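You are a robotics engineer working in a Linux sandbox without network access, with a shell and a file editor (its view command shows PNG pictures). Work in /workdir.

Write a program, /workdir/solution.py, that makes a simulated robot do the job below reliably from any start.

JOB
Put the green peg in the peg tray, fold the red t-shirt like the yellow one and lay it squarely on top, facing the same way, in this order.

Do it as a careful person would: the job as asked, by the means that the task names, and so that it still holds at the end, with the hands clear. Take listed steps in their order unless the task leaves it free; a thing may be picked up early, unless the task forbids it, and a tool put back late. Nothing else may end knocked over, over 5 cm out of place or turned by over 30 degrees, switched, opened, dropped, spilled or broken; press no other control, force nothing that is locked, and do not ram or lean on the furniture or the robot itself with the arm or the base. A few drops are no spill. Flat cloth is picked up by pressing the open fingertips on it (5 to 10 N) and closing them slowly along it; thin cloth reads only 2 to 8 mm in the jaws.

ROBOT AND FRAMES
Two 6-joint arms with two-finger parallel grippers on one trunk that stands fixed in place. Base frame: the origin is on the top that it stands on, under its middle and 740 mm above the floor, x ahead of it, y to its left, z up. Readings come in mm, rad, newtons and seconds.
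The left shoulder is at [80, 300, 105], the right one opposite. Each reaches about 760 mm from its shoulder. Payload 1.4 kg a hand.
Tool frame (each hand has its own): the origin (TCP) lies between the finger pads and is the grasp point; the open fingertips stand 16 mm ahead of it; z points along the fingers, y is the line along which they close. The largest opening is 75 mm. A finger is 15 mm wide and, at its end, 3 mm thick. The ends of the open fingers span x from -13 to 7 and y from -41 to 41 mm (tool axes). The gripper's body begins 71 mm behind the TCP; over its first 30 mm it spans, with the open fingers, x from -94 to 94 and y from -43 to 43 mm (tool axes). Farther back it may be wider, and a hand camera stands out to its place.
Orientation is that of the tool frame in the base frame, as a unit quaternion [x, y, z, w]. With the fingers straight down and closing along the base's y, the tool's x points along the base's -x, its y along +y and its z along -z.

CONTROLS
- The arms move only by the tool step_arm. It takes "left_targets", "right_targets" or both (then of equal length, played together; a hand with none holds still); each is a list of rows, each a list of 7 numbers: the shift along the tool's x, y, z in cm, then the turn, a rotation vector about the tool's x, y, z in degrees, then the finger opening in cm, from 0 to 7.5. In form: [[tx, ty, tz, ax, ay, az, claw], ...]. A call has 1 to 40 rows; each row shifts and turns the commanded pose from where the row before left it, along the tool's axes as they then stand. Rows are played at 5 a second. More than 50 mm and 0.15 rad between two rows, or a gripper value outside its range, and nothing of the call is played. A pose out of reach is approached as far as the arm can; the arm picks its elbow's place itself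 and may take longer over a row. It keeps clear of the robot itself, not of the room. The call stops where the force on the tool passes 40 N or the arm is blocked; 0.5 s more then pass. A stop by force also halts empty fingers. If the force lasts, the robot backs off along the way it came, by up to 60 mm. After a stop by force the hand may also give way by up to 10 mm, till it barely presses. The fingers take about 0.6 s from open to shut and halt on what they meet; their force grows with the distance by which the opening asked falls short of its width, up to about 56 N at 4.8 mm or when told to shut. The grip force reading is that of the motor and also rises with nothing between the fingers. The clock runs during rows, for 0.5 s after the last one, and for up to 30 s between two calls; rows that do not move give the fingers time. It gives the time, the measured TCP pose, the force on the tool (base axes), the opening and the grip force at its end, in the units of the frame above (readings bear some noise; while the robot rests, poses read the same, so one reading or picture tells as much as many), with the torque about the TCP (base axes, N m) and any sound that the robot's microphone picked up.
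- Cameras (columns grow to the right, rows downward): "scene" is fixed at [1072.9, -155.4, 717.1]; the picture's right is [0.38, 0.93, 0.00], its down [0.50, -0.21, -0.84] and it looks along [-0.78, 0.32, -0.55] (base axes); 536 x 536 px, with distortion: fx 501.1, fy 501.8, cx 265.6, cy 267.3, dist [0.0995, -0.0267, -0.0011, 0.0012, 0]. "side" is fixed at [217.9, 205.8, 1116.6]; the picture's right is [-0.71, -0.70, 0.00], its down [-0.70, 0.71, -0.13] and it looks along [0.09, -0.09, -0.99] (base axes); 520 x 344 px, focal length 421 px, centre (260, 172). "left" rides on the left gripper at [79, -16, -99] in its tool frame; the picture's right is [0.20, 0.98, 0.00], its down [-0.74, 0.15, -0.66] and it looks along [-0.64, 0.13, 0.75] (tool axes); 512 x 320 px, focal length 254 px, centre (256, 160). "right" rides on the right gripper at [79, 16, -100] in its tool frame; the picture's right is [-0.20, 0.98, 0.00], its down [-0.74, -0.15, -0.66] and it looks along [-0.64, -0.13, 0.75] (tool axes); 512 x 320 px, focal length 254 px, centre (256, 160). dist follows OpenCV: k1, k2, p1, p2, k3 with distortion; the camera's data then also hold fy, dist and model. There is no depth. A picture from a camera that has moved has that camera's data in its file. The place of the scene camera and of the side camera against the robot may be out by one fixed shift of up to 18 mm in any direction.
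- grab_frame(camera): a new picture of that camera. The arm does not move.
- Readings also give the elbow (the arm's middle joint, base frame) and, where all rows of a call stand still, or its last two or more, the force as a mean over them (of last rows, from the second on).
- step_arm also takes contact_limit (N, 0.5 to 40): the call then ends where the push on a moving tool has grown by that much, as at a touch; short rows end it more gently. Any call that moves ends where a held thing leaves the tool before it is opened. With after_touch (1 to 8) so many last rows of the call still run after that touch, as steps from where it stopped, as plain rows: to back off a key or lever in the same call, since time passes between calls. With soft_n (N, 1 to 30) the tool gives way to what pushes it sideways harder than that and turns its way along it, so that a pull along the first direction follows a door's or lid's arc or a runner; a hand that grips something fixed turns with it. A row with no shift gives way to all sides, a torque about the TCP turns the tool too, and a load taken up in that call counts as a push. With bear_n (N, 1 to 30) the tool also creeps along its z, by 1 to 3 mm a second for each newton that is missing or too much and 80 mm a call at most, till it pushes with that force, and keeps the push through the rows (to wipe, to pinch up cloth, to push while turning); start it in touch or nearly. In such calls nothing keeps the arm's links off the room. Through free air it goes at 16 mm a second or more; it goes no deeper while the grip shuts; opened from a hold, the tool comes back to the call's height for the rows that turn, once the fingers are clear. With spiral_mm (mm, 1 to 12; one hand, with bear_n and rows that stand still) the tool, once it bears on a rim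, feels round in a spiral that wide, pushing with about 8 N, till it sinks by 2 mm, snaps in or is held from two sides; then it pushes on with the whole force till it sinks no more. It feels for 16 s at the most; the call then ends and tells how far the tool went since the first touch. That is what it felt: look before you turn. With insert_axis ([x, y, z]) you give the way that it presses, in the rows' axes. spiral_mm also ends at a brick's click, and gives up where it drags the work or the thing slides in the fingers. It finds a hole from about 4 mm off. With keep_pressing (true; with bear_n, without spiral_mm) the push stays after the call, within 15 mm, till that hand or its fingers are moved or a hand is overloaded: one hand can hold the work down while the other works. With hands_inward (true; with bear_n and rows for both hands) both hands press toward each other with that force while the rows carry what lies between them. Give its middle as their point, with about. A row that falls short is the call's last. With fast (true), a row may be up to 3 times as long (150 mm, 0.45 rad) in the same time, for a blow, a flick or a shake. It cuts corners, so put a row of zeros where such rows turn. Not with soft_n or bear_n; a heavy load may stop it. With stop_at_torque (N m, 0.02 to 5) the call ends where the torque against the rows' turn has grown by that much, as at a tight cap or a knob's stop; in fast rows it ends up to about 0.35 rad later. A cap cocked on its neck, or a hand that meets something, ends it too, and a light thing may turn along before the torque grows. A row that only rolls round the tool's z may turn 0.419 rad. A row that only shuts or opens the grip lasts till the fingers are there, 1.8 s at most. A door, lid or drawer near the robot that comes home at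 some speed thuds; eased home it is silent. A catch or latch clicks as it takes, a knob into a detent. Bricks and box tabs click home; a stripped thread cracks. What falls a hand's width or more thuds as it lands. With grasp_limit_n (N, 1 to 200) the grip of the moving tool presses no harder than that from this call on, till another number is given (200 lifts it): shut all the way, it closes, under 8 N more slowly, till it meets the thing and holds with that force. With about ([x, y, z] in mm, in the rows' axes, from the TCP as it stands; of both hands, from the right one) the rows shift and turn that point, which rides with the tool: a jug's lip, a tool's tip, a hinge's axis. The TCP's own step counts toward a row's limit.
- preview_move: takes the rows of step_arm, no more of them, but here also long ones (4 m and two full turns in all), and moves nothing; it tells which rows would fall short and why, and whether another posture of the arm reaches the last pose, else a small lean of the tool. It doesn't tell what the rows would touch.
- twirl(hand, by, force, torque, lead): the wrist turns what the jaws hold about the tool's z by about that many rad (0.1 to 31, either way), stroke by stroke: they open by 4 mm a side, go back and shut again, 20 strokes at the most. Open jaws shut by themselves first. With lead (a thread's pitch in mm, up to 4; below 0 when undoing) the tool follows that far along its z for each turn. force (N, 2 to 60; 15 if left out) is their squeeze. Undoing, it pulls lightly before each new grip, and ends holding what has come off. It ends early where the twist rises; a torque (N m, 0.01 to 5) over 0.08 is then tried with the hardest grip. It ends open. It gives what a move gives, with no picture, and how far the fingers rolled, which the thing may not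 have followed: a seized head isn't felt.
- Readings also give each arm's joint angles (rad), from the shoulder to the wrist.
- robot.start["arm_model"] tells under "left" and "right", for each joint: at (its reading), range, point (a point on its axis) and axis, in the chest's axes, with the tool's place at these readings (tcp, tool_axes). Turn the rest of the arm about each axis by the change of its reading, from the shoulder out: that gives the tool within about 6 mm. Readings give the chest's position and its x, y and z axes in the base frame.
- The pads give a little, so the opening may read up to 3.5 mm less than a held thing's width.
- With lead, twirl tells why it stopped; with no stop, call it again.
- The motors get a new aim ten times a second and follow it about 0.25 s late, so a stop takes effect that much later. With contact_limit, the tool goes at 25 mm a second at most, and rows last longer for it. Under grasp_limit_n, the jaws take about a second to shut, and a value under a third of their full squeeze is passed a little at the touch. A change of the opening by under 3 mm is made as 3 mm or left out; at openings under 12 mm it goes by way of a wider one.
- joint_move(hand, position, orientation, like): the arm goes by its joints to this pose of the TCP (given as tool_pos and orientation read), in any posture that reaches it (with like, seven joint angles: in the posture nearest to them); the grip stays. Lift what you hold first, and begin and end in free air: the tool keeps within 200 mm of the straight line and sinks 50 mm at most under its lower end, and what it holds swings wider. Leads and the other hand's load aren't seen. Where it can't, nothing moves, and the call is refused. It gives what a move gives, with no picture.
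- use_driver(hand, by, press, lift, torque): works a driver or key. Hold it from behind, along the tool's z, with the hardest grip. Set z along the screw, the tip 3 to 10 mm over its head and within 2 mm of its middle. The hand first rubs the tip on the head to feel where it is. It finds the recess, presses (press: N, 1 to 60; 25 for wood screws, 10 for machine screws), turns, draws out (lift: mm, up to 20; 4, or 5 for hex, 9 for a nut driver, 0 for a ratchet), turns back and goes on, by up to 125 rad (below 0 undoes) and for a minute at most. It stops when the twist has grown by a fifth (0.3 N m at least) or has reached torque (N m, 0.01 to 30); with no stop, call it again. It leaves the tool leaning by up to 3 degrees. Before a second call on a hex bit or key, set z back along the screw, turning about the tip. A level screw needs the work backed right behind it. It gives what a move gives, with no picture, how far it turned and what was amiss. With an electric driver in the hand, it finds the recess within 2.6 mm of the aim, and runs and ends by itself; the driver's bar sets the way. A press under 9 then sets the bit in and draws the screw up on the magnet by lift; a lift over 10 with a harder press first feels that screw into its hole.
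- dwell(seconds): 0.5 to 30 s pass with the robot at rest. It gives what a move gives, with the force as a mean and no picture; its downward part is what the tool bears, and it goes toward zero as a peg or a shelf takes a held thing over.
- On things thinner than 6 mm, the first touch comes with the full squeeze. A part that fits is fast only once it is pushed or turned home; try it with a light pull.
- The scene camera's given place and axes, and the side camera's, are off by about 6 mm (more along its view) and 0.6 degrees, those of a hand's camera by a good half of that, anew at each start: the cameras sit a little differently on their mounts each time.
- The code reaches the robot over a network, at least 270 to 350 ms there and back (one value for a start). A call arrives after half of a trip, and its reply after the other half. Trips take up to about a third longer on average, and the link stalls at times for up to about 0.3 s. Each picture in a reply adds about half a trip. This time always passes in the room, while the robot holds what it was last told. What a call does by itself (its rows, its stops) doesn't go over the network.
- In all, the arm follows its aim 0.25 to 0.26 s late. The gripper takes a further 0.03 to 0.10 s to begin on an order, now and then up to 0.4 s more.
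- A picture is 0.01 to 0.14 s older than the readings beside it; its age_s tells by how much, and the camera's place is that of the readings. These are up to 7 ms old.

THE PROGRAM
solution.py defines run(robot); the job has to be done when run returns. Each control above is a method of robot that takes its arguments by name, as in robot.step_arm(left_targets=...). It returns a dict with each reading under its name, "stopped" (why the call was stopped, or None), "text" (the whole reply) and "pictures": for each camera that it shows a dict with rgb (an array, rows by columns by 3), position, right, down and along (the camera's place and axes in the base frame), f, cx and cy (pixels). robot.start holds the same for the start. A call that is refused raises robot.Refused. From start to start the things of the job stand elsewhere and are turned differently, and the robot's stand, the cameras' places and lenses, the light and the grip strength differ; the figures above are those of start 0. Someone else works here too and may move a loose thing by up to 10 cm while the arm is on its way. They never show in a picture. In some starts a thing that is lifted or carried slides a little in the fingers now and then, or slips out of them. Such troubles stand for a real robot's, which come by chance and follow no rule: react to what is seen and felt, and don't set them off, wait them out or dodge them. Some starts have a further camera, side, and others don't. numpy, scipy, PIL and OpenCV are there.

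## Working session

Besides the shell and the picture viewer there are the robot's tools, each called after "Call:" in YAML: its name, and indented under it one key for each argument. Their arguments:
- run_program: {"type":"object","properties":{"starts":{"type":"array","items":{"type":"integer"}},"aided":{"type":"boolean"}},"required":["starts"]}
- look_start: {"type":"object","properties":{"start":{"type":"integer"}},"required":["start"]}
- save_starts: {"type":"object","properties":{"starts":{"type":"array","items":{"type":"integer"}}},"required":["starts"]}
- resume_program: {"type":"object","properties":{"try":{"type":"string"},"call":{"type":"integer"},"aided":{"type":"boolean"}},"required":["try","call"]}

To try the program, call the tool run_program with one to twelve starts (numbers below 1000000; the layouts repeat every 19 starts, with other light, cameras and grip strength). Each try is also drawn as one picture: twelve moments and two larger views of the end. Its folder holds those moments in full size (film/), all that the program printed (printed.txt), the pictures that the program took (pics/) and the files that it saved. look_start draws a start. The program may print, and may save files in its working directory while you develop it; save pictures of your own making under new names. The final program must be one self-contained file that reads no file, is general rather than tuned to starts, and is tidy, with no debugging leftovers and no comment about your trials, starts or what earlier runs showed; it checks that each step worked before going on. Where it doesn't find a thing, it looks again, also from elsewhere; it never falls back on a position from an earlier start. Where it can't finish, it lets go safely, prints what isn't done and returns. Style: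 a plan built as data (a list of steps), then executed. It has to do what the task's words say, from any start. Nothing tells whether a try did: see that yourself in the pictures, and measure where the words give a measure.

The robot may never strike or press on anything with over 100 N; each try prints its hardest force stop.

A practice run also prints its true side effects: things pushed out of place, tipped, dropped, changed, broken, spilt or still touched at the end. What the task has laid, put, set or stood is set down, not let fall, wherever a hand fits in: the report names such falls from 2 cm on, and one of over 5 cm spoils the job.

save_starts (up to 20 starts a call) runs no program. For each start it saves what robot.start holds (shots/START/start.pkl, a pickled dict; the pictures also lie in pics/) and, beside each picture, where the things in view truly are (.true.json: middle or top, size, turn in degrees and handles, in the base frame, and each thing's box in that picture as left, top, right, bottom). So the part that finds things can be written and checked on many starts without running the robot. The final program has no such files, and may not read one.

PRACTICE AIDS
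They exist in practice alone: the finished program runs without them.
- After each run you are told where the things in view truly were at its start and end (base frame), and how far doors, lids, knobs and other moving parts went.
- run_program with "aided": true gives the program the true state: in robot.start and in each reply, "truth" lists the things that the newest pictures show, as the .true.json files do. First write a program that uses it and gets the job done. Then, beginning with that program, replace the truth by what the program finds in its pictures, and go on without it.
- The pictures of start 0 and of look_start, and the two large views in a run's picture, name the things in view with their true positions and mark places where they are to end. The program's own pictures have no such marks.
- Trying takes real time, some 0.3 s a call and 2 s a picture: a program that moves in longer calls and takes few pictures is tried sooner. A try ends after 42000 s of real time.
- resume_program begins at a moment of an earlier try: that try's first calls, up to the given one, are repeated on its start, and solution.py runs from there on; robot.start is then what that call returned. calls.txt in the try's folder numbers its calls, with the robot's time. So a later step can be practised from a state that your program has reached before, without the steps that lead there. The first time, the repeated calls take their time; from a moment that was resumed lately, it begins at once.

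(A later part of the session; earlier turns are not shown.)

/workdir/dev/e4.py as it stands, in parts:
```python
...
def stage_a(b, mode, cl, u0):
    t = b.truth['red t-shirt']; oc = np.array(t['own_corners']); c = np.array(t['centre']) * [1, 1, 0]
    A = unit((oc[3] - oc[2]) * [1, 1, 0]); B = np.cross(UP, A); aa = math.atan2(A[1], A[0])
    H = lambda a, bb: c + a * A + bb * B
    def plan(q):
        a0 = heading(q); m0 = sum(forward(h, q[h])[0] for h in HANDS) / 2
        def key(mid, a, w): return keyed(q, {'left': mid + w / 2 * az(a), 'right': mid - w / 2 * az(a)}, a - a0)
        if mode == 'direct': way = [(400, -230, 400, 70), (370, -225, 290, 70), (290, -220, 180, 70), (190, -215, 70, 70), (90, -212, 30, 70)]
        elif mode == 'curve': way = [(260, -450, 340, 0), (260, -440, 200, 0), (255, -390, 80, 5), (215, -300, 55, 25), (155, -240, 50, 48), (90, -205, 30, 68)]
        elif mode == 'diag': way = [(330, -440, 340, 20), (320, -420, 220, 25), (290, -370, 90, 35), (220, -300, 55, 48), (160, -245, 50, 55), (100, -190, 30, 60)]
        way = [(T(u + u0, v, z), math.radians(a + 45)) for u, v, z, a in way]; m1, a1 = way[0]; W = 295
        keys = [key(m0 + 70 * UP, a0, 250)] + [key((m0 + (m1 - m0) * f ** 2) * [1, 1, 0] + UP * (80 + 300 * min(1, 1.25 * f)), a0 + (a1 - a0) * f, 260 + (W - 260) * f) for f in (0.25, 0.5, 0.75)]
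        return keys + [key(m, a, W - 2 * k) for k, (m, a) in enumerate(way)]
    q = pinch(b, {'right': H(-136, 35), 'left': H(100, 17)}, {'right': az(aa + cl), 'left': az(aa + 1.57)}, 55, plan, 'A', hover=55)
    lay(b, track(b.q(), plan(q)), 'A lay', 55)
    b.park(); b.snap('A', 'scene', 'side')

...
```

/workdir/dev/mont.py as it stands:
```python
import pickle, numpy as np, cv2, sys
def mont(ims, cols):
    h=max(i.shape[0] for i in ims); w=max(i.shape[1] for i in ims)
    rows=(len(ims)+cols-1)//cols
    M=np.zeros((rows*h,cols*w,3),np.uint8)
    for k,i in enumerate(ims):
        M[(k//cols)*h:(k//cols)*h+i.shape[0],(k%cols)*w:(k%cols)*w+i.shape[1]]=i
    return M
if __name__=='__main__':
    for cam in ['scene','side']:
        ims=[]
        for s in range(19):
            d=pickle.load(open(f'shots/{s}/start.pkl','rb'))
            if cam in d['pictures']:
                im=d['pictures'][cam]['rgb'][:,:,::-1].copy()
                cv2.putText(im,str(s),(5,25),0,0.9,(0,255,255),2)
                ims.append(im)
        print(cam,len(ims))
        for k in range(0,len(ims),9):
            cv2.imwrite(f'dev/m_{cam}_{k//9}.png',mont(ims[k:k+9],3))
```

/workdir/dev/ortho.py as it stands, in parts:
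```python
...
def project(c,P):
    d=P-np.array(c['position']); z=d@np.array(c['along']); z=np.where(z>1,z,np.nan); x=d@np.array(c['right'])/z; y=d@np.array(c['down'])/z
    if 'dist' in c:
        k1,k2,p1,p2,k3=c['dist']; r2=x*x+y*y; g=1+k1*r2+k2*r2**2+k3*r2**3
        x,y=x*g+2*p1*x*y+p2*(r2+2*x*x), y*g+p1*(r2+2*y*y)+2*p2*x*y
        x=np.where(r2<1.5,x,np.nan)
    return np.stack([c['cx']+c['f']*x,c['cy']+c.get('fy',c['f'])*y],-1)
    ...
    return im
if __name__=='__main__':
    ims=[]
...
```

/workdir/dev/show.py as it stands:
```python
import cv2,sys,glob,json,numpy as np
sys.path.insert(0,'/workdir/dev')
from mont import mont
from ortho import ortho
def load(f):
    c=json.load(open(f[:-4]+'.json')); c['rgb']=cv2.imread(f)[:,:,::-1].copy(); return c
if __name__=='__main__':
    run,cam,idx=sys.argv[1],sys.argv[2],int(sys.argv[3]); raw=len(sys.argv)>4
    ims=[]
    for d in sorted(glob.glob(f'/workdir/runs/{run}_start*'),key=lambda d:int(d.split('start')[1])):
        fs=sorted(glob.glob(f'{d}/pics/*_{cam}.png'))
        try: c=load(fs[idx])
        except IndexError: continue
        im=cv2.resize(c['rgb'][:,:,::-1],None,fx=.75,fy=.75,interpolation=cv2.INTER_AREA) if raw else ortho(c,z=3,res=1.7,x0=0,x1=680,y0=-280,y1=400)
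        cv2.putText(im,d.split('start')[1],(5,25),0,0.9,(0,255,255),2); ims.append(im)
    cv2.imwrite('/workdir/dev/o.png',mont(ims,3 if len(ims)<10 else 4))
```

Call:
run_program:
  starts: [0,2,3,4,5,6,7,8,9,11,12,14]
  aided: true

```text
start 0: the program crashed; ended at 109 s after 40 calls; force stops 0; side effects: wj tee is still touched; picture: runs/009_start0/film.png
truly, at the start (base frame, mm): green peg middle [252.0, -82.0, 8.0], turned 65.0 degrees; peg tray top [421.0, 533.0, 5.0], turned 42.0 degrees; red t-shirt middle [318.0, 105.0, 26.0], its own corners (two of the hem, then the upper outer ends) [[306.0, 119.0, 1.0], [310.0, 52.0, 1.0], [313.0, 10.0, 5.0], [293.0, 200.0, 1.0]], the middle of its top edge [266.0, 2.0, 1.0], 24% lying open; folded yellow t-shirt middle [606.0, 292.0, 31.0], turned 46.0 degrees; folded blue t-shirt middle [605.0, 289.0, 10.0], turned 43.0 degrees; peg tray middle [421.0, 533.0, 15.0], turned 42.0 degrees; blue peg middle [410.0, 552.0, 13.0], turned 45.0 degrees
truly, at the end (base frame, mm): green peg middle [241.0, -109.0, 8.0], turned 59.0 degrees; peg tray top [421.0, 533.0, 5.0], turned 42.0 degrees; red t-shirt middle [393.0, 92.0, 12.0], its own corners (two of the hem, then the upper outer ends) [[506.0, 175.0, 7.0], [616.0, 156.0, 15.0], [348.0, 9.0, 44.0], [286.0, 53.0, 21.0]], the middle of its top edge [246.0, 52.0, 2.0], 37% lying open; folded blue t-shirt middle [609.0, 290.0, 10.0], turned 49.0 degrees; folded yellow t-shirt middle [614.0, 294.0, 31.0], turned 51.0 degrees; peg tray middle [421.0, 533.0, 15.0], turned 42.0 degrees; blue peg middle [410.0, 552.0, 13.0], turned 45.0 degrees
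Traceback (most recent call last):
  File "solution.py", line 400, in run
    stage_d(b, along, -85, 185)
    ~~~~~~~^^^^^^^^^^^^^^^^^^^^
  File "solution.py", line 384, in stage_d
    q = pinch(b, pts, {h: U if along else V for h in HANDS}, 50, plan, 'D')
  File "solution.py", line 274, in pinch
    b.play(cat(b.rows(down, opening, 25), b.still(down[-1], opening), b.still(down[-1], 0)), tag + ' pinch')
    ~~~~~~^^^^^^^^^^^^^^^^^^^^^^^^^^^^^^^^^^^^^^^^^^^^^^^^^^^^^^^^^^^^^^^^^^^^^^^^^^^^^^^^^^^^^^^^^^^^^^^^^^
  File "solution.py", line 217, in play
    s.r = s.robot.step_arm(**args, **kw)
          ~~~~~~~~~~~~~~~~^^^^^^^^^^^^^^
Refused: row 1 steps farther than a row can; nothing moved

start 2: the program ran to its end; ended at 114 s after 41 calls; force stops 2, the hardest at 40 N; side effects: none; picture: runs/009_start2/film.png
truly, at the start (base frame, mm): green peg middle [263.0, -172.0, 8.0], turned -179.0 degrees; peg tray top [401.0, 439.0, 5.0], turned 61.0 degrees; red t-shirt middle [369.0, 138.0, 26.0], its own corners (two of the hem, then the upper outer ends) [[369.0, 157.0, 1.0], [328.0, 104.0, 1.0], [302.0, 70.0, 5.0], [414.0, 226.0, 1.0]], the middle of its top edge [262.0, 95.0, 1.0], 24% lying open; peg tray middle [401.0, 439.0, 15.0], turned 61.0 degrees; blue peg middle [384.0, 454.0, 13.0], turned 64.0 degrees; folded yellow t-shirt middle [663.0, 351.0, 31.0], turned 50.0 degrees; folded blue t-shirt middle [658.0, 347.0, 10.0], turned 47.0 degrees
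truly, at the end (base frame, mm): green peg middle [412.0, 438.0, 13.0], turned 56.0 degrees; peg tray top [401.0, 439.0, 5.0], turned 61.0 degrees; red t-shirt middle [287.0, 17.0, 11.0], its own corners (two of the hem, then the upper outer ends) [[390.0, 179.0, 10.0], [438.0, 78.0, 13.0], [328.0, -184.0, 8.0], [267.0, -20.0, 24.0]], the middle of its top edge [214.0, 14.0, 2.0], 43% lying open; blue peg middle [384.0, 454.0, 13.0], turned 64.0 degrees; peg tray middle [401.0, 439.0, 15.0], turned 61.0 degrees

start 3: the program crashed; ended at 70 s after 27 calls; force stops 1, the hardest at 40 N; side effects: wj tee is still touched; picture: runs/009_start3/film.png
truly, at the start (base frame, mm): green peg middle [315.0, -24.0, 8.0], turned 12.0 degrees; peg tray top [390.0, 568.0, 5.0], turned 9.0 degrees; red t-shirt middle [294.0, 173.0, 26.0], its own corners (two of the hem, then the upper outer ends) [[281.0, 187.0, 1.0], [284.0, 121.0, 1.0], [287.0, 78.0, 5.0], [270.0, 269.0, 1.0]], the middle of its top edge [241.0, 71.0, 1.0], 24% lying open; peg tray middle [390.0, 568.0, 15.0], turned 9.0 degrees; folded yellow t-shirt middle [660.0, 421.0, 31.0], turned 41.0 degrees; folded blue t-shirt middle [661.0, 420.0, 10.0], turned 39.0 degrees; blue peg middle [391.0, 590.0, 13.0], turned 12.0 degrees
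truly, at the end (base frame, mm): green peg middle [391.0, 560.0, 13.0], turned 12.0 degrees; peg tray top [390.0, 568.0, 5.0], turned 9.0 degrees; red t-shirt middle [314.0, -67.0, -8.0], its own corners (two of the hem, then the upper outer ends) [[449.0, -11.0, 96.0], [454.0, -21.0, -163.0], [281.0, -200.0, -169.0], [172.0, 44.0, 85.0]], the middle of its top edge [189.0, -162.0, 2.0], 43% lying open
Traceback (most recent call last):
  File "solution.py", line 398, in run
    stage_b(b, along, 455, -85, level)
    ~~~~~~~^^^^^^^^^^^^^^^^^^^^^^^^^^^
  File "solution.py", line 354, in stage_b
    b.go(qs[5:-3], 0, 'B drag'); b.snap('Bd', 'side')
    ~~~~^^^^^^^^^^^^^^^^^^^^^^^
  File "solution.py", line 205, in go
    return s.play(s.rows(qs, claw, step), tag, **kw)
           ~~~~~~^^^^^^^^^^^^^^^^^^^^^^^^^^^^^^^^^^^
  File "solution.py", line 217, in play
    s.r = s.robot.step_arm(**args, **kw)
          ~~~~~~~~~~~~~~~~^^^^^^^^^^^^^^
Refused: row 1 steps farther than a row can; nothing moved

start 4: the program ran to its end; ended at 119 s after 45 calls; force stops 2, the hardest at 40 N; side effects: none; picture: runs/009_start4/film.png
truly, at the start (base frame, mm): green peg middle [235.0, -58.0, 8.0], turned 9.0 degrees; peg tray top [349.0, 503.0, 5.0], turned 50.0 degrees; red t-shirt middle [322.0, 81.0, 26.0], its own corners (two of the hem, then the upper outer ends) [[316.0, 99.0, 1.0], [296.0, 35.0, 1.0], [283.0, -5.0, 5.0], [333.0, 179.0, 1.0]], the middle of its top edge [237.0, 4.0, 1.0], 24% lying open; peg tray middle [349.0, 503.0, 15.0], turned 50.0 degrees; folded yellow t-shirt middle [615.0, 364.0, 31.0], turned 46.0 degrees; folded blue t-shirt middle [614.0, 361.0, 10.0], turned 43.0 degrees; blue peg middle [336.0, 521.0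, 13.0], turned 53.0 degrees
truly, at the end (base frame, mm): green peg middle [351.0, 479.0, 13.0], turned 50.0 degrees; peg tray top [349.0, 503.0, 5.0], turned 50.0 degrees; red t-shirt middle [300.0, 11.0, 12.0], its own corners (two of the hem, then the upper outer ends) [[314.0, 106.0, 36.0], [407.0, 7.0, 30.0], [346.0, -145.0, -51.0], [276.0, -8.0, 23.0]], the middle of its top edge [231.0, -27.0, 2.0], 37% lying open; blue peg middle [336.0, 521.0, 13.0], turned 53.0 degrees; peg tray middle [349.0, 503.0, 15.0], turned 50.0 degrees

start 5: the program crashed; ended at 60 s after 24 calls; force stops 1, the hardest at 40 N; side effects: none; picture: runs/009_start5/film.png
truly, at the start (base frame, mm): green peg middle [181.0, -95.0, 8.0], turned 174.0 degrees; peg tray top [321.0, 423.0, 5.0], turned 76.0 degrees; red t-shirt middle [230.0, 71.0, 26.0], its own corners (two of the hem, then the upper outer ends) [[219.0, 87.0, 1.0], [213.0, 20.0, 1.0], [210.0, -22.0, 5.0], [219.0, 169.0, 1.0]], the middle of its top edge [163.0, -23.0, 1.0], 24% lying open; folded yellow t-shirt middle [541.0, 309.0, 31.0], turned 52.0 degrees; folded blue t-shirt middle [536.0, 304.0, 10.0], turned 50.0 degrees; peg tray middle [321.0, 423.0, 15.0], turned 76.0 degrees; blue peg middle [301.0, 433.0, 13.0], turned 79.0 degrees
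truly, at the end (base frame, mm): green peg middle [334.0, 423.0, 13.0], turned -101.0 degrees; peg tray top [321.0, 423.0, 5.0], turned 76.0 degrees; red t-shirt middle [313.0, -66.0, -21.0], its own corners (two of the hem, then the upper outer ends) [[425.0, 70.0, 6.0], [450.0, -69.0, -110.0], [327.0, -174.0, -186.0], [156.0, 34.0, 1.0]], the middle of its top edge [231.0, -202.0, 2.0], 43% lying open; folded yellow t-shirt middle [541.0, 309.0, 31.0], turned 52.0 degrees; folded blue t-shirt middle [536.0, 304.0, 10.0], turned 50.0 degrees; peg tray middle [321.0, 423.0, 15.0], turned 76.0 degrees; blue peg middle [301.0, 433.0, 13.0], turned 79.0 degrees
Traceback (most recent call last):
  File "solution.py", line 398, in run
    stage_b(b, along, 455, -85, level)
    ~~~~~~~^^^^^^^^^^^^^^^^^^^^^^^^^^^
  File "solution.py", line 354, in stage_b
    b.go(qs[5:-3], 0, 'B drag'); b.snap('Bd', 'side')
    ~~~~^^^^^^^^^^^^^^^^^^^^^^^
  File "solution.py", line 205, in go
    return s.play(s.rows(qs, claw, step), tag, **kw)
           ~~~~~~^^^^^^^^^^^^^^^^^^^^^^^^^^^^^^^^^^^
  File "solution.py", line 217, in play
    s.r = s.robot.step_arm(**args, **kw)
          ~~~~~~~~~~~~~~~~^^^^^^^^^^^^^^
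Refused: row 1 steps farther than a row can; nothing moved

start 6: the program crashed; ended at 61 s after 24 calls; force stops 1, the hardest at 40 N; side effects: wj tee is still touched; picture: runs/009_start6/film.png
truly, at the start (base frame, mm): green peg middle [191.0, -144.0, 8.0], turned 41.0 degrees; peg tray top [422.0, 605.0, 5.0], turned 17.0 degrees; red t-shirt middle [394.0, 234.0, 26.0], its own corners (two of the hem, then the upper outer ends) [[389.0, 253.0, 1.0], [361.0, 192.0, 1.0], [344.0, 153.0, 5.0], [416.0, 331.0, 1.0]], the middle of its top edge [300.0, 168.0, 1.0], 24% lying open; folded yellow t-shirt middle [658.0, 424.0, 31.0], turned 53.0 degrees; folded blue t-shirt middle [652.0, 419.0, 10.0], turned 50.0 degrees; peg tray middle [422.0, 605.0, 15.0], turned 17.0 degrees; blue peg middle [420.0, 627.0, 13.0], turned 20.0 degrees
truly, at the end (base frame, mm): green peg middle [178.0, -154.0, 8.0], turned 50.0 degrees; peg tray top [422.0, 605.0, 5.0], turned 17.0 degrees; red t-shirt middle [312.0, -48.0, 2.0], its own corners (two of the hem, then the upper outer ends) [[398.0, 163.0, 6.0], [483.0, 4.0, -129.0], [297.0, -198.0, -159.0], [156.0, 51.0, 114.0]], the middle of its top edge [213.0, -145.0, 2.0], 54% lying open; folded yellow t-shirt middle [658.0, 424.0, 31.0], turned 53.0 degrees; folded blue t-shirt middle [652.0, 419.0, 10.0], turned 50.0 degrees
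Traceback (most recent call last):
  File "solution.py", line 398, in run
    stage_b(b, along, 455, -85, level)
    ~~~~~~~^^^^^^^^^^^^^^^^^^^^^^^^^^^
  File "solution.py", line 354, in stage_b
    b.go(qs[5:-3], 0, 'B drag'); b.snap('Bd', 'side')
    ~~~~^^^^^^^^^^^^^^^^^^^^^^^
  File "solution.py", line 205, in go
    return s.play(s.rows(qs, claw, step), tag, **kw)
           ~~~~~~^^^^^^^^^^^^^^^^^^^^^^^^^^^^^^^^^^^
  File "solution.py", line 217, in play
    s.r = s.robot.step_arm(**args, **kw)
          ~~~~~~~~~~~~~~~~^^^^^^^^^^^^^^
Refused: row 1 steps farther than a row can; nothing moved

start 7: the program crashed; ended at 47 s after 21 calls; force stops 0; side effects: none; picture: runs/009_start7/film.png
truly, at the start (base frame, mm): green peg middle [225.0, 153.0, 8.0], turned -87.0 degrees; peg tray top [386.0, 538.0, 5.0], turned 30.0 degrees; red t-shirt middle [406.0, 141.0, 26.0], its own corners (two of the hem, then the upper outer ends) [[400.0, 159.0, 1.0], [377.0, 96.0, 1.0], [363.0, 56.0, 5.0], [420.0, 239.0, 1.0]], the middle of its top edge [317.0, 67.0, 1.0], 24% lying open; peg tray middle [386.0, 538.0, 15.0], turned 30.0 degrees; blue peg middle [379.0, 560.0, 13.0], turned 33.0 degrees; folded yellow t-shirt middle [691.0, 381.0, 31.0], turned 52.0 degrees; folded blue t-shirt middle [685.0, 376.0, 10.0], turned 50.0 degrees
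truly, at the end (base frame, mm): green peg middle [383.0, 524.0, 13.0], turned 33.0 degrees; peg tray top [386.0, 538.0, 5.0], turned 30.0 degrees; red t-shirt middle [412.0, 148.0, 22.0], its own corners (two of the hem, then the upper outer ends) [[403.0, 157.0, 1.0], [380.0, 94.0, 1.0], [365.0, 56.0, 5.0], [427.0, 274.0, 1.0]], the middle of its top edge [312.0, 85.0, 2.0], 26% lying open; peg tray middle [386.0, 538.0, 15.0], turned 30.0 degrees; folded yellow t-shirt middle [691.0, 381.0, 31.0], turned 52.0 degrees; folded blue t-shirt middle [685.0, 376.0, 10.0], turned 50.0 degrees; blue peg middle [379.0, 560.0, 13.0], turned 33.0 degrees
Traceback (most recent call last):
  File "solution.py", line 398, in run
    stage_b(b, along, 455, -85, level)
    ~~~~~~~^^^^^^^^^^^^^^^^^^^^^^^^^^^
  File "solution.py", line 351, in stage_b
    q = pinch(b, pts, closes, 45, plan, 'B')
  File "solution.py", line 274, in pinch
    b.play(cat(b.rows(down, opening, 25), b.still(down[-1], opening), b.still(down[-1], 0)), tag + ' pinch')
    ~~~~~~^^^^^^^^^^^^^^^^^^^^^^^^^^^^^^^^^^^^^^^^^^^^^^^^^^^^^^^^^^^^^^^^^^^^^^^^^^^^^^^^^^^^^^^^^^^^^^^^^^
  File "solution.py", line 217, in play
    s.r = s.robot.step_arm(**args, **kw)
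          ~~~~~~~~~~~~~~~~^^^^^^^^^^^^^^
Refused: row 1 steps farther than a row can; nothing moved

start 8: the program ran to its end; ended at 141 s after 47 calls; force stops 0; side effects: none; picture: runs/009_start8/film.png
truly, at the start (base frame, mm): green peg middle [117.0, 15.0, 8.0], turned 165.0 degrees; peg tray top [410.0, 508.0, 5.0], turned 29.0 degrees; red t-shirt middle [405.0, 144.0, 26.0], its own corners (two of the hem, then the upper outer ends) [[401.0, 162.0, 1.0], [372.0, 102.0, 1.0], [355.0, 63.0, 5.0], [429.0, 240.0, 1.0]], the middle of its top edge [310.0, 79.0, 1.0], 24% lying open; peg tray middle [410.0, 508.0, 15.0], turned 29.0 degrees; blue peg middle [404.0, 530.0, 13.0], turned 32.0 degrees; folded yellow t-shirt middle [672.0, 448.0, 31.0], turned 46.0 degrees; folded blue t-shirt middle [671.0, 445.0, 10.0], turned 43.0 degrees
truly, at the end (base frame, mm): green peg middle [405.0, 494.0, 13.0], turned -151.0 degrees; peg tray top [410.0, 508.0, 5.0], turned 29.0 degrees; red t-shirt middle [297.0, -7.0, 12.0], its own corners (two of the hem, then the upper outer ends) [[318.0, 62.0, 31.0], [369.0, -12.0, 20.0], [388.0, -111.0, -57.0], [255.0, -19.0, 26.0]], the middle of its top edge [232.0, -57.0, 2.0], 29% lying open; blue peg middle [404.0, 530.0, 13.0], turned 32.0 degrees; peg tray middle [410.0, 508.0, 15.0], turned 29.0 degrees

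start 9: the program crashed; ended at 60 s after 24 calls; force stops 0; side effects: wj tee is still touched; picture: runs/009_start9/film.png
truly, at the start (base frame, mm): green peg middle [317.0, -69.0, 8.0], turned -4.0 degrees; peg tray top [485.0, 485.0, 5.0], turned 32.0 degrees; red t-shirt middle [353.0, 203.0, 26.0], its own corners (two of the hem, then the upper outer ends) [[342.0, 218.0, 1.0], [336.0, 152.0, 1.0], [334.0, 110.0, 5.0], [341.0, 301.0, 1.0]], the middle of its top edge [287.0, 109.0, 1.0], 24% lying open; peg tray middle [485.0, 485.0, 15.0], turned 32.0 degrees; blue peg middle [477.0, 506.0, 13.0], turned 35.0 degrees; folded yellow t-shirt middle [676.0, 366.0, 31.0], turned 45.0 degrees; folded blue t-shirt middle [675.0, 363.0, 10.0], turned 43.0 degrees
truly, at the end (base frame, mm): peg tray top [485.0, 485.0, 5.0], turned 32.0 degrees; red t-shirt middle [336.0, -44.0, 33.0], its own corners (two of the hem, then the upper outer ends) [[451.0, 55.0, 159.0], [556.0, -5.0, -57.0], [351.0, -221.0, -97.0], [194.0, 64.0, 109.0]], the middle of its top edge [206.0, -128.0, 2.0], 55% lying open; folded yellow t-shirt middle [676.0, 366.0, 31.0], turned 45.0 degrees; folded blue t-shirt middle [675.0, 363.0, 10.0], turned 43.0 degrees
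Traceback (most recent call last):
  File "solution.py", line 398, in run
    stage_b(b, along, 455, -85, level)
    ~~~~~~~^^^^^^^^^^^^^^^^^^^^^^^^^^^
  File "solution.py", line 354, in stage_b
    b.go(qs[5:-3], 0, 'B drag'); b.snap('Bd', 'side')
    ~~~~^^^^^^^^^^^^^^^^^^^^^^^
  File "solution.py", line 205, in go
    return s.play(s.rows(qs, claw, step), tag, **kw)
           ~~~~~~^^^^^^^^^^^^^^^^^^^^^^^^^^^^^^^^^^^
  File "solution.py", line 217, in play
    s.r = s.robot.step_arm(**args, **kw)
          ~~~~~~~~~~~~~~~~^^^^^^^^^^^^^^
Refused: row 1 steps farther than a row can; nothing moved

start 11: the program ran to its end; ended at 133 s after 46 calls; force stops 2, the hardest at 40 N; side effects: none; picture: runs/009_start11/film.png
truly, at the start (base frame, mm): green peg middle [171.0, 18.0, 8.0], turned -142.0 degrees; peg tray top [388.0, 495.0, 5.0], turned 28.0 degrees; red t-shirt middle [348.0, 209.0, 26.0], its own corners (two of the hem, then the upper outer ends) [[343.0, 227.0, 1.0], [314.0, 167.0, 1.0], [296.0, 129.0, 5.0], [373.0, 304.0, 1.0]], the middle of its top edge [252.0, 145.0, 1.0], 24% lying open; peg tray middle [388.0, 495.0, 15.0], turned 28.0 degrees; blue peg middle [382.0, 516.0, 13.0], turned 31.0 degrees; folded yellow t-shirt middle [666.0, 438.0, 31.0], turned 51.0 degrees; folded blue t-shirt middle [661.0, 433.0, 10.0], turned 49.0 degrees
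truly, at the end (base frame, mm): green peg middle [398.0, 487.0, 13.0], turned 28.0 degrees; peg tray top [388.0, 495.0, 5.0], turned 28.0 degrees; red t-shirt middle [303.0, -41.0, -10.0], its own corners (two of the hem, then the upper outer ends) [[175.0, 92.0, 4.0], [384.0, 2.0, 11.0], [405.0, -81.0, -182.0], [168.0, 31.0, 1.0]], the middle of its top edge [271.0, -184.0, 2.0], 35% lying open; blue peg middle [382.0, 516.0, 13.0], turned 31.0 degrees; peg tray middle [388.0, 495.0, 15.0], turned 28.0 degrees

start 12: the program ran to its end; ended at 111 s after 43 calls; force stops 4, the hardest at 40 N; side effects: none; picture: runs/009_start12/film.png
truly, at the start (base frame, mm): green peg middle [165.0, 81.0, 8.0], turned -24.0 degrees; peg tray top [386.0, 547.0, 5.0], turned 71.0 degrees; red t-shirt middle [341.0, 133.0, 26.0], its own corners (two of the hem, then the upper outer ends) [[329.0, 149.0, 1.0], [327.0, 82.0, 1.0], [326.0, 40.0, 5.0], [324.0, 231.0, 1.0]], the middle of its top edge [279.0, 36.0, 1.0], 24% lying open; folded yellow t-shirt middle [608.0, 310.0, 31.0], turned 43.0 degrees; folded blue t-shirt middle [608.0, 308.0, 10.0], turned 41.0 degrees; peg tray middle [386.0, 547.0, 15.0], turned 71.0 degrees; blue peg middle [367.0, 559.0, 13.0], turned 74.0 degrees
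truly, at the end (base frame, mm): green peg middle [381.0, 543.0, 14.0], turned 75.0 degrees; peg tray top [386.0, 547.0, 5.0], turned 71.0 degrees; red t-shirt middle [289.0, -82.0, 5.0], its own corners (two of the hem, then the upper outer ends) [[381.0, -49.0, 19.0], [370.0, -58.0, 21.0], [395.0, -176.0, -110.0], [156.0, 26.0, 3.0]], the middle of its top edge [211.0, -199.0, 2.0], 40% lying open; blue peg middle [366.0, 559.0, 13.0], turned 74.0 degrees; peg tray middle [386.0, 547.0, 15.0], turned 71.0 degrees

start 14: the program ran to its end; ended at 116 s after 41 calls; force stops 1, the hardest at 40 N; side effects: none; picture: runs/009_start14/film.png
truly, at the start (base frame, mm): green peg middle [156.0, -32.0, 8.0], turned -65.0 degrees; peg tray top [375.0, 478.0, 5.0], turned 38.0 degrees; red t-shirt middle [390.0, 152.0, 26.0], its own corners (two of the hem, then the upper outer ends) [[387.0, 170.0, 1.0], [355.0, 111.0, 1.0], [336.0, 74.0, 5.0], [419.0, 246.0, 1.0]], the middle of its top edge [293.0, 91.0, 1.0], 24% lying open; peg tray middle [375.0, 478.0, 15.0], turned 38.0 degrees; blue peg middle [365.0, 498.0, 13.0], turned 41.0 degrees; folded yellow t-shirt middle [643.0, 351.0, 31.0], turned 48.0 degrees; folded blue t-shirt middle [640.0, 348.0, 10.0], turned 45.0 degrees
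truly, at the end (base frame, mm): green peg middle [379.0, 466.0, 13.0], turned 34.0 degrees; peg tray top [375.0, 478.0, 5.0], turned 38.0 degrees; red t-shirt middle [492.0, 117.0, 18.0], its own corners (two of the hem, then the upper outer ends) [[577.0, 209.0, 2.0], [551.0, 51.0, 2.0], [420.0, 150.0, 44.0], [364.0, 90.0, 29.0]], the middle of its top edge [346.0, 132.0, 2.0], 26% lying open; blue peg middle [365.0, 498.0, 13.0], turned 41.0 degrees; peg tray middle [375.0, 478.0, 15.0], turned 38.0 degrees
```

```bash
cd /workdir; cut -c1-230 runs/009_start2/log.txt; python3 dev/show.py 009 side 4
```

```text
VARIANT 2 curve along 0 level 0
[3.1s real 7] park rows 11  
     left at [529.7 274.4 266.6] err [-0.8 -0.6  1.6] [-0.9  0.1  0.3] tilt 44 open 60.0 F [1.5, 1.8, 3.8] 0.0
     right at [-112.9 -541.9  267.2] err [2.3 3.  2.2] [0.6 0.3 0. ] tilt 45 open 60.0 F [2.6, -0.3, 4.8] 0.0
   SNAP 0 ('scene', 'side')
   truth [[372, -150, 1], [305, -158, 1], [263, -164, 5], [453, -133, 1]] neck [ 252. -118.    1.] open 0.24 top 73.0 corners [[482, -110, 7], [272, -89, 8], [281, -252, 5], [400, -257, 23]]
   pinch cost 0.4 clear 999 {'left': array([-72.,  58.,  43.,  79.,   2., 107.])}
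[11.4s real 32] peg over rows 32  
     left at [  65.3 -305.8   60.8] err [ 1.   1.8 -0.2] [ 0.3 -0.8  0.1] tilt 6 open 45.1 F [-3.3, 9.3, -4.9] 0.0
   SNAP peg ('left', 'scene', 'side')
   truth [[372, -150, 1], [305, -158, 1], [263, -164, 5], [453, -133, 1]] neck [ 252. -118.    1.] open 0.24 top 73.0 corners [[482, -110, 7], [272, -89, 8], [281, -252, 5], [400, -257, 23]]
[16.4s real 45] peg grip rows 5  
     left at [  62.6 -309.4   33. ] err [-1.1 -0.5 12. ] [-0.8 -1.  -0.6] tilt 3 open 15.4 F [-0.3, -1.7, 3.0] 22.1
   pinch cost 0.0 clear 999 {'left': array([ 25.,  33.,  84.,  63.,   0., -36.])}
[24.1s real 68] tray over rows 34  
     left at [591.4  20.2  78.8] err [-5.6  3.9  5.8] [ 0.4  1.7 -0.8] tilt 2 open 15.2 F [2.0, 1.0, 1.7] 23.2
   SNAP tray ('left', 'scene', 'side')
   truth [[372, -150, 1], [305, -158, 1], [263, -164, 5], [453, -133, 1]] neck [ 252. -118.    1.] open 0.24 top 73.0 corners [[482, -110, 7], [272, -89, 8], [281, -252, 5], [400, -257, 23]]
[27.8s real 83] peg down rows 6  
     left at [598.6  16.5  60.5] err [  1.6   0.3 -12.5] [ 0.2  1.  -0.5] tilt 1 open 26.9 F [-0.1, 0.0, -2.6] 0.0
   pinch cost 3.4 clear 50 {'right': array([54., 33., 87., 60.,  0., 84.]), 'left': array([-18.,  20., 106.,  54.,   0., 108.])}
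[34.2s real 100] A over rows 26  
     right at [ 214.2 -150.    80.1] err [-4.4  0.9  8.1] [0.3 0.5 0.6] tilt 1 open 55.0 F [0.6, 1.1, 1.8] 0.0
     left at [ 455.3 -125.8   73.1] err [0.9 4.6 1.1] [0.4 1.2 1.3] tilt 1 open 55.0 F [2.4, -0.5, 1.0] 0.2
[37.3s real 211] A pinch rows 5  
     right at [ 233.8 -147.1   19.1] err [12.   4.4 20.1] [ 3.5 -1.6  0.4] tilt 4 open 2.8 F [-1.6, -0.9, 6.0] 51.1
     left at [ 463.5 -146.6   17.6] err [  9.7 -13.   18.6] [-1.2 -4.2  0.5] tilt 4 open 5.1 F [3.0, -1.2, 5.4] 34.1
[46.7s real 589] A lay rows 38  
     left at [141.7 -80.2 131.1] err [-1.7 -7.3 -8.9] [-0.8  0.1 -0.5] tilt 1 open 55.2 F [0.6, 1.0, -2.1] 0.0
     right at [  44.2 -338.9  133.4] err [ 7.6 -1.8 -6.6] [ 1.2 -0.8 -1. ] tilt 1 open 54.7 F [0.0, -0.5, -2.0] 0.0
[50.9s real 610] park rows 17  
     left at [530.5 274.2 265.8] err [-0.1 -0.8  0.8] [-0.9  0.5  0.7] tilt 44 open 60.3 F [0.9, 2.4, 4.1] 0.1
     right at [-116.9 -540.2  252.6] err [ -1.6   4.7 -12.4] [1.  3.2 0.3] tilt 42 open 59.8 F [0.6, -0.2, -2.0] 0.1
   SNAP A ('scene', 'side')
   truth [[396, -163, 3], [378, -395, -79], [94, -401, -131], [146, -86, 4]] neck [  29. -271.    2.] open 0.66 top 37.0 corners [[396, -163, 3], [145, -50, 15], [5, -317, 2], [380, -399, -68]]
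   pinch cost 3.5 clear 35 {'right': array([ 74.,  21., 103.,  47.,   4., -29.]), 'left': array([-38.,  15., 116.,  44.,  12., 112.])}
[58.7s real 629] B over rows 28  
     right at [ 131.  -103.    52.6] err [-8.2 -6.6  5.6] [-2.1 -0.3 -0.4] tilt 7 open 44.9 F [0.3, 0.4, 1.5] 0.0
     left at [ 370.4 -153.9   50.5] err [-1.6 11.9  3.5] [0.2 2.7 0.9] tilt 11 open 45.3 F [0.2, 1.4, 2.1] 0.1
[60.4s real 647] B pinch rows 4 stopped in row 3 (right hand): the force on the tool passed its limit at 40 N (the readings are from after the stop); the commanded pose is now the measured one ['stops so far: 1, the hardest at 40 
     right at [140.6 -96.2  19.3] err [-4.4 -4.4 20.3] [-0.8 -0.6 -0.4] tilt 9 open 44.9 F [-0.2, 0.6, 3.5] 0.0
     left at [ 377.2 -177.5   20. ] err [ 4.  -3.4 21. ] [-0.9 -1.5  0.8] tilt 13 open 45.3 F [-0.5, 0.8, 0.1] 0.1
[65.3s real 789] B hang rows 20  ['stops so far: 1, the hardest at 40 N']
     left at [ 420.1 -434.5  315.6] err [-12.9   5.5  -4.4] [ 1.   3.3 -0.7] tilt 60 open 2.8 F [-3.4, 0.4, -0.3] 50.9
     right at [ 162.6 -430.8  389.8] err [  4.6   9.2 -10.2] [ 2.9  3.  -0.1] tilt 46 open 4.6 F [-3.1, -2.0, -10.4] 50.9
   SNAP Bh ('scene',)
   truth [[436, -458, 310], [386, -474, 26], [113, -525, -12], [170, -428, 391]] neck [ 134. -390.  196.] open 0.18 top 416.0 corners [[437, -453, 316], [122, -385, 146], [95, -509, 16], [434, -467, 303]]
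[69.7s real 922] B drag rows 15  ['stops so far: 1, the hardest at 40 N']
     left at [432.6 -36.6  64.6] err [-0.4  3.4  4.6] [ 1.8  2.  -0.6] tilt 3 open 2.8 F [1.8, -1.2, 1.3] 51.2
     right at [165.1  10.4 119.6] err [ 7.1 -7.6  4.6] [ 1.  -2.8  0.9] tilt 14 open 4.6 F [0.4, -6.2, -2.4] 51.2
   SNAP Bd ('side',)
   truth [[441, -34, 40], [430, -293, 12], [107, -362, 7], [171, 21, 106]] neck [ 170. -139.    4.] open 0.68 top 138.0 corners [[446, -35, 47], [179, 47, 113], [107, -362, 7], [431, -295, 2]]
[73.8s real 1064] B lay rows 13  ['stops so far: 1, the hardest at 40 N']
     left at [ 433.5 -146.2  129.9] err [ 0.5 -6.2 -8.1] [-0.6  1.   0.2] tilt 6 open 44.9 F [-0.1, -0.3, -1.5] 0.0
     right at [ 166.7 -214.5  130.4] err [ 8.7  0.5 -9.6] [ 0.7 -0.7 -0.4] tilt 3 open 44.4 F [0.2, -0.1, -1.9] 0.0
[79.6s real 1103] park rows 25  ['stops so far: 1, the hardest at 40 N']
     left at [530.3 274.5 275.6] err [-0.2 -0.5 10.6] [ 0.7  3.6 -1.2] tilt 45 open 59.8 F [1.3, 2.1, 3.9] 0.0
     right at [-115.3 -543.1  265.4] err [-0.   1.8  0.4] [-0.2  1.5  1. ] tilt 44 open 60.5 F [2.1, -1.0, 4.0] 0.0
   SNAP B ('scene', 'side')
   truth [[432, -163, 18], [428, -291, 12], [103, -363, 6], [165, -203, 23]] neck [ 161. -142.    2.] open 0.49 top 48.0 corners [[428, -293, 2], [427, -89, 5], [92, -115, 13], [103, -363, 6]]
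   pinch cost 0.3 clear 152 {'left': array([-22.,  56.,  47.,  77.,   0., -67.]), 'right': array([ 20.,  16., 112.,  52.,  -0.,  65.])}
[84.8s real 1119] C over rows 16  ['stops so far: 1, the hardest at 40 N']
     left at [ 404.1 -274.4   44.7] err [-1.7  6.2 -2.3] [ 1.7  0.7 -1.3] tilt 2 open 44.9 F [-9.0, 3.7, -3.3] 0.1
     right at [ 112.6 -343.4   54.1] err [-9.   3.9  7.1] [-0.1  2.4  0.4] tilt 2 open 45.5 F [0.2, 0.0, 1.0] 0.1
[86.4s real 1143] C pinch rows 4 stopped in row 3 (right hand): the force on the tool passed its limit at 40 N (the readings are from after the stop); the commanded pose is now the measured one ['stops so far: 2, the hardest at 40
     left at [ 402.4 -276.1   19.5] err [-4.6  8.8 20.5] [ 0.9  1.  -0.7] tilt 1 open 44.9 F [-5.5, 2.6, -2.0] 0.1
     right at [ 124.5 -349.    18.9] err [-3.4  1.1 19.9] [0.8 0.7 0.2] tilt 1 open 45.5 F [0.6, 0.3, 3.8] 0.0
[94.4s real 1376] C lay rows 12  ['stops so far: 2, the hardest at 40 N']
     left at [ 407.5 -254.3  132.8] err [ 1.7 -3.  -5.2] [-0.5  0.4  0.3] tilt 10 open 45.1 F [-1.8, 1.1, -1.0] 0.0
     right at [ 129.2 -183.4  137. ] err [ 7.6  1.3 -7. ] [1.1 0.1 0.2] tilt 1 open 45.3 F [0.7, -0.3, -1.6] 0.1
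[98.1s real 1395] park rows 14  ['stops so far: 2, the hardest at 40 N']
     left at [525.9 275.6 266.7] err [-4.7  0.5  1.7] [-1.  -0.6  2.1] tilt 45 open 60.0 F [0.6, 0.5, 3.6] 0.1
     right at [-112.4 -541.1  266.4] err [2.9 3.7 1.4] [ 1.5  0.4 -1.7] tilt 44 open 60.3 F [1.6, -1.6, 2.7] 0.0
   SNAP C ('scene', 'side')
   truth [[433, -172, 18], [429, -252, 13], [102, -362, 7], [174, -204, 24]] neck [ 161. -142.    2.] open 0.47 top 46.0 corners [[429, -252, 13], [432, -97, 5], [93, -115, 15], [102, -362, 7]]
   pinch cost 1.9 clear 60 {'left': array([ -8.,  18., 109.,  53.,   0., -53.]), 'right': array([45., 59., 44., 48.,  0., -0.])}
[103.5s real 1410] D over rows 17  ['stops so far: 2, the hardest at 40 N']
     left at [404.6 -90.2  55.5] err [-4.4  6.8  8.5] [-0.2  1.4 -0.3] tilt 1 open 49.9 F [-0.5, 1.0, 0.4] 0.1
     right at [ 402.1 -254.8   46.8] err [-6.8  3.2 -0.2] [-0.3  1.4  0.2] tilt 30 open 50.1 F [-4.1, -4.4, -1.6] 0.2
[106.0s real 1450] D pinch rows 4  ['stops so far: 2, the hardest at 40 N']
     left at [ 414.2 -113.1   19.1] err [  2.1 -11.3  20.1] [-2.5 -2.7  0.1] tilt 4 open 3.5 F [1.7, -0.1, 9.9] 51.7
     right at [ 416.2 -255.3   18.7] err [ 2.4  5.  19.7] [ 1.9 -0.5  0.2] tilt 31 open 3.0 F [-4.6, -3.5, 2.4] 50.6
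[108.9s real 1506] D lay rows 9  ['stops so far: 2, the hardest at 40 N']
     left at [ 343.  -104.   144.9] err [ 3.  -7.  -5.1] [-0.8 -1.4 -0.1] tilt 2 open 45.1 F [0.3, 1.4, -0.6] 0.1
     right at [ 342.3 -255.5  137.6] err [  2.3   2.5 -12.4] [-0.2  1.2  0.2] tilt 27 open 44.4 F [-0.7, -1.2, -0.8] 0.0
[112.6s real 1516] park rows 14  ['stops so far: 2, the hardest at 40 N']
     left at [527.9 273.6 266.1] err [-2.7 -1.5  1.1] [-1.2 -0.6  1.8] tilt 45 open 60.0 F [0.5, 2.1, 3.6] 0.1
     right at [-114.5 -540.7  269.3] err [0.8 4.2 4.3] [ 0.2  0.7 -0.3] tilt 45 open 59.6 F [0.7, -1.2, 3.7] 0.0
   SNAP D ('scene', 'side')
   truth [[402, -149, 10], [365, -255, 13], [102, -362, 8], [175, -203, 24]] neck [ 161. -141.    2.] open 0.43 top 45.0 corners [[384, -224, 2], [368, -77, 12], [93, -115, 14], [102, -362, 8]]
```

View /workdir/dev/o.png

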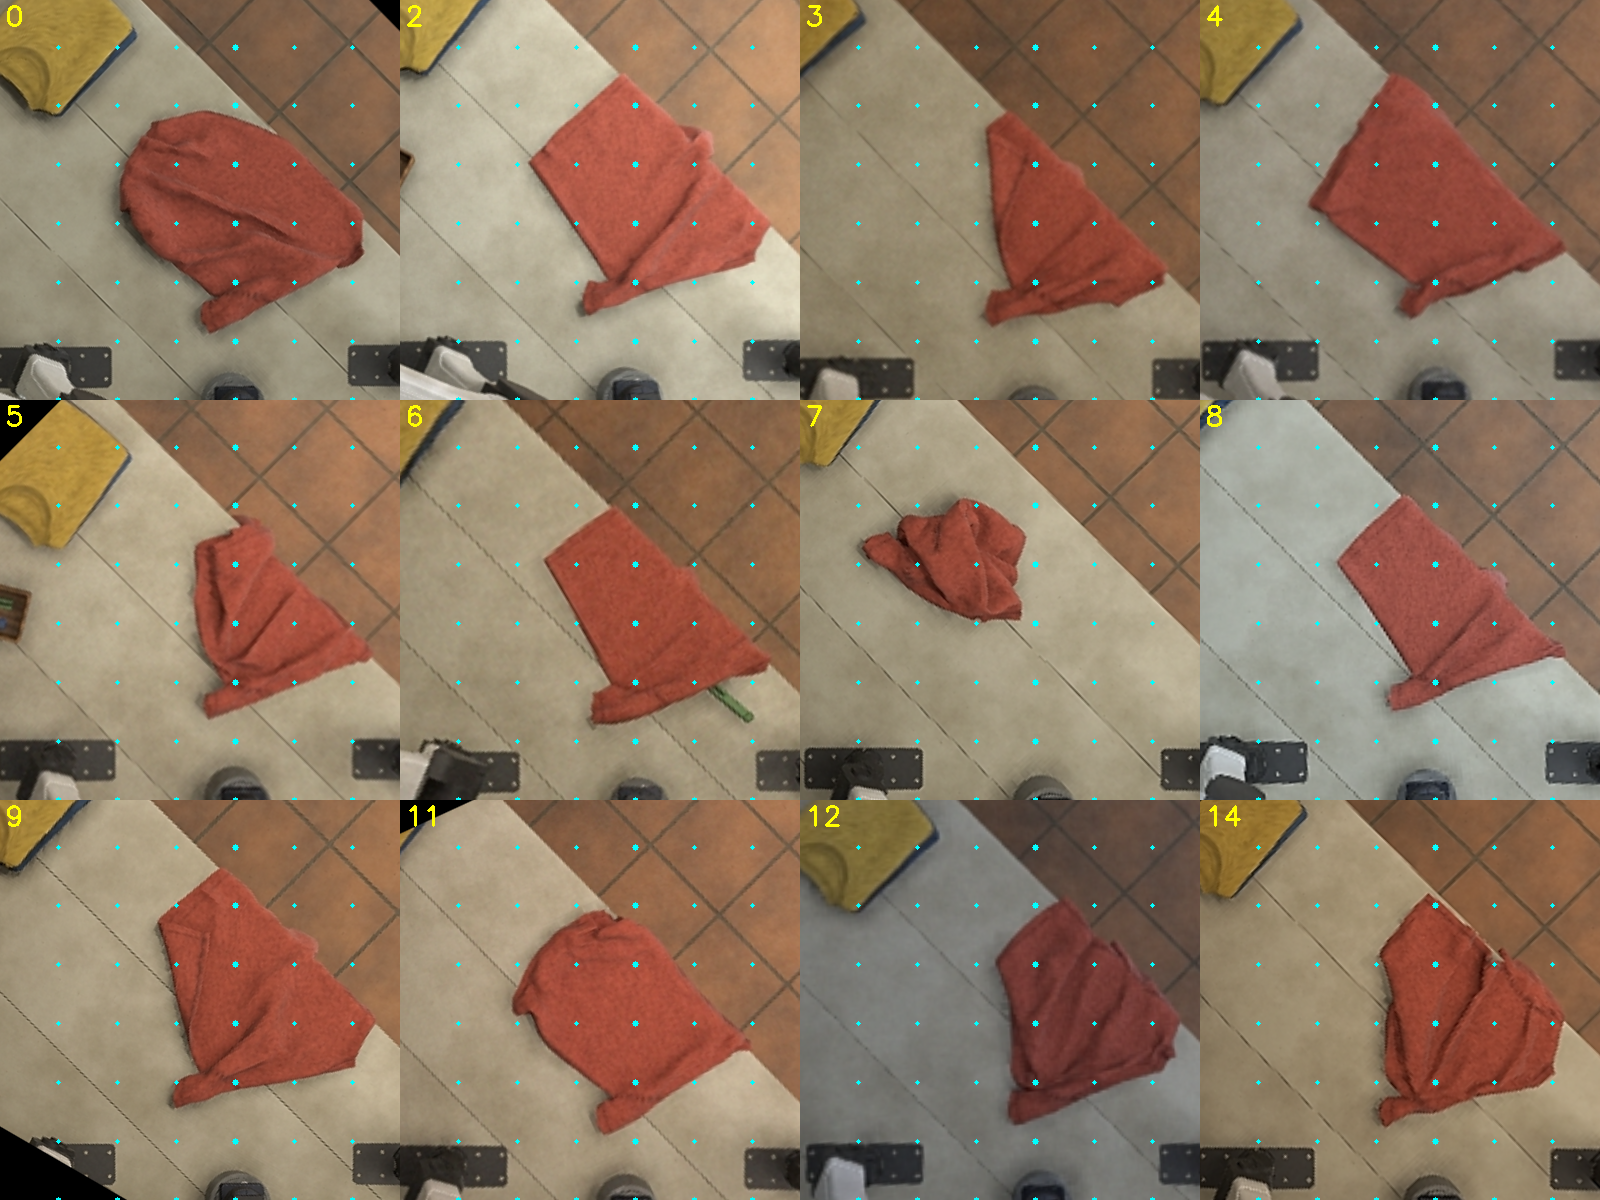

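```bash
cd /workdir; cat > dev/show.py <<'E'
"""python3 dev/show.py RUN cam tag[,tag..] [raw] [starts..]: ortho maps in table axes (right=-U.. up=-V) of tagged snaps"""
import cv2,sys,glob,json,numpy as np,os
sys.path.insert(0,'/workdir/dev')
from mont import mont
from ortho import project
U=np.array([1,1,0])/2**.5; V=np.array([-1,1,0])/2**.5
def load(f):
    c=json.load(open(f[:-4]+'.json')); c['rgb']=cv2.imread(f)[:,:,::-1].copy(); return c
def snaps(d):
    """[(tag, {cam: file}, truth)]"""
    fs=sorted(f for f in glob.glob(f'{d}/pics/*.png') if not os.path.basename(f).startswith('000_') and os.path.exists(f[:-4]+'.json')); out=[]
    if not os.path.exists(f'{d}/snaps.txt'): return out
    for l in open(f'{d}/snaps.txt'):
        tag,cams,truth=eval(l); got={}
        for c in cams:
            if fs: got[c]=fs.pop(0); assert c in got[c],(c,got[c])
        out.append((tag,got,truth))
    return out
def uvmap(c,z=3,res=1.6,u0=-80,u1=560,v0=-460,v1=60):
    Vv,Uu=np.meshgrid(np.arange(v1,v0,-res),np.arange(u0,u1,res),indexing='ij')
    P=Uu[...,None]*U+Vv[...,None]*V+[0,0,z]
    uv=np.nan_to_num(project(c,P),nan=-9).astype(np.float32)
    im=cv2.remap(c['rgb'],uv[...,0]-0.5,uv[...,1]-0.5,cv2.INTER_LINEAR)[:,:,::-1].copy()
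    px=lambda u,v:(int((u-u0)/res),int((v1-v)/res))
    for u in range(-100,900,100):
        for v in range(-400,200,100): cv2.circle(im,px(u,v),1 if u and v else 2,(255,255,0),-1)
    return im,px
if __name__=='__main__':
    run,cam,tags=sys.argv[1:4]; rest=sys.argv[4:]; raw='raw' in rest; only=[a for a in rest if a.isdigit()]; kw=dict((a.split('=')[0],float(a.split('=')[1])) for a in rest if '=' in a); cols=int(kw.pop('cols',0)); sc=kw.pop('sc',0.7)
    ims=[]
    for d in sorted(glob.glob(f'/workdir/runs/{run}_start*'),key=lambda d:int(d.split('start')[1].split('_')[0])):
        s=d.split('start')[1]
        if only and s not in only: continue
        for tag,got,truth in snaps(d):
            if tag in tags.split(',') and cam in got:
                c=load(got[cam])
                if raw: im=cv2.resize(c['rgb'][:,:,::-1],None,fx=sc,fy=sc,interpolation=cv2.INTER_AREA if sc<1 else cv2.INTER_CUBIC)
                else:
                    im,px=uvmap(c,**kw); t=truth.get('red t-shirt')
                    if t:
                        for k,p in enumerate(t['own_corners']+[t['neck']]): cv2.putText(im,'0123n'[k],tuple(np.add(px(p@U,p@V),(-4,4)).tolist()),0,0.4,(0,255,0),1)
                cv2.putText(im,s+' '+tag,(5,20),0,0.7,(0,255,255),2); ims.append(im)
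    cv2.imwrite('/workdir/dev/o.png',mont(ims,cols or (3 if len(ims)<10 else 4)))
E
ls runs/009_start2/pics | head -20; python3 dev/show.py 009 side B,D
```

```text
000_left.json
000_left.png
000_right.json
000_right.png
000_scene.json
000_scene.png
000_side.json
000_side.png
002_scene.json
002_scene.png
003_side.json
003_side.png
006_left.json
006_left.png
007_scene.json
007_scene.png
008_side.json
008_side.png
012_left.json
012_left.png
```

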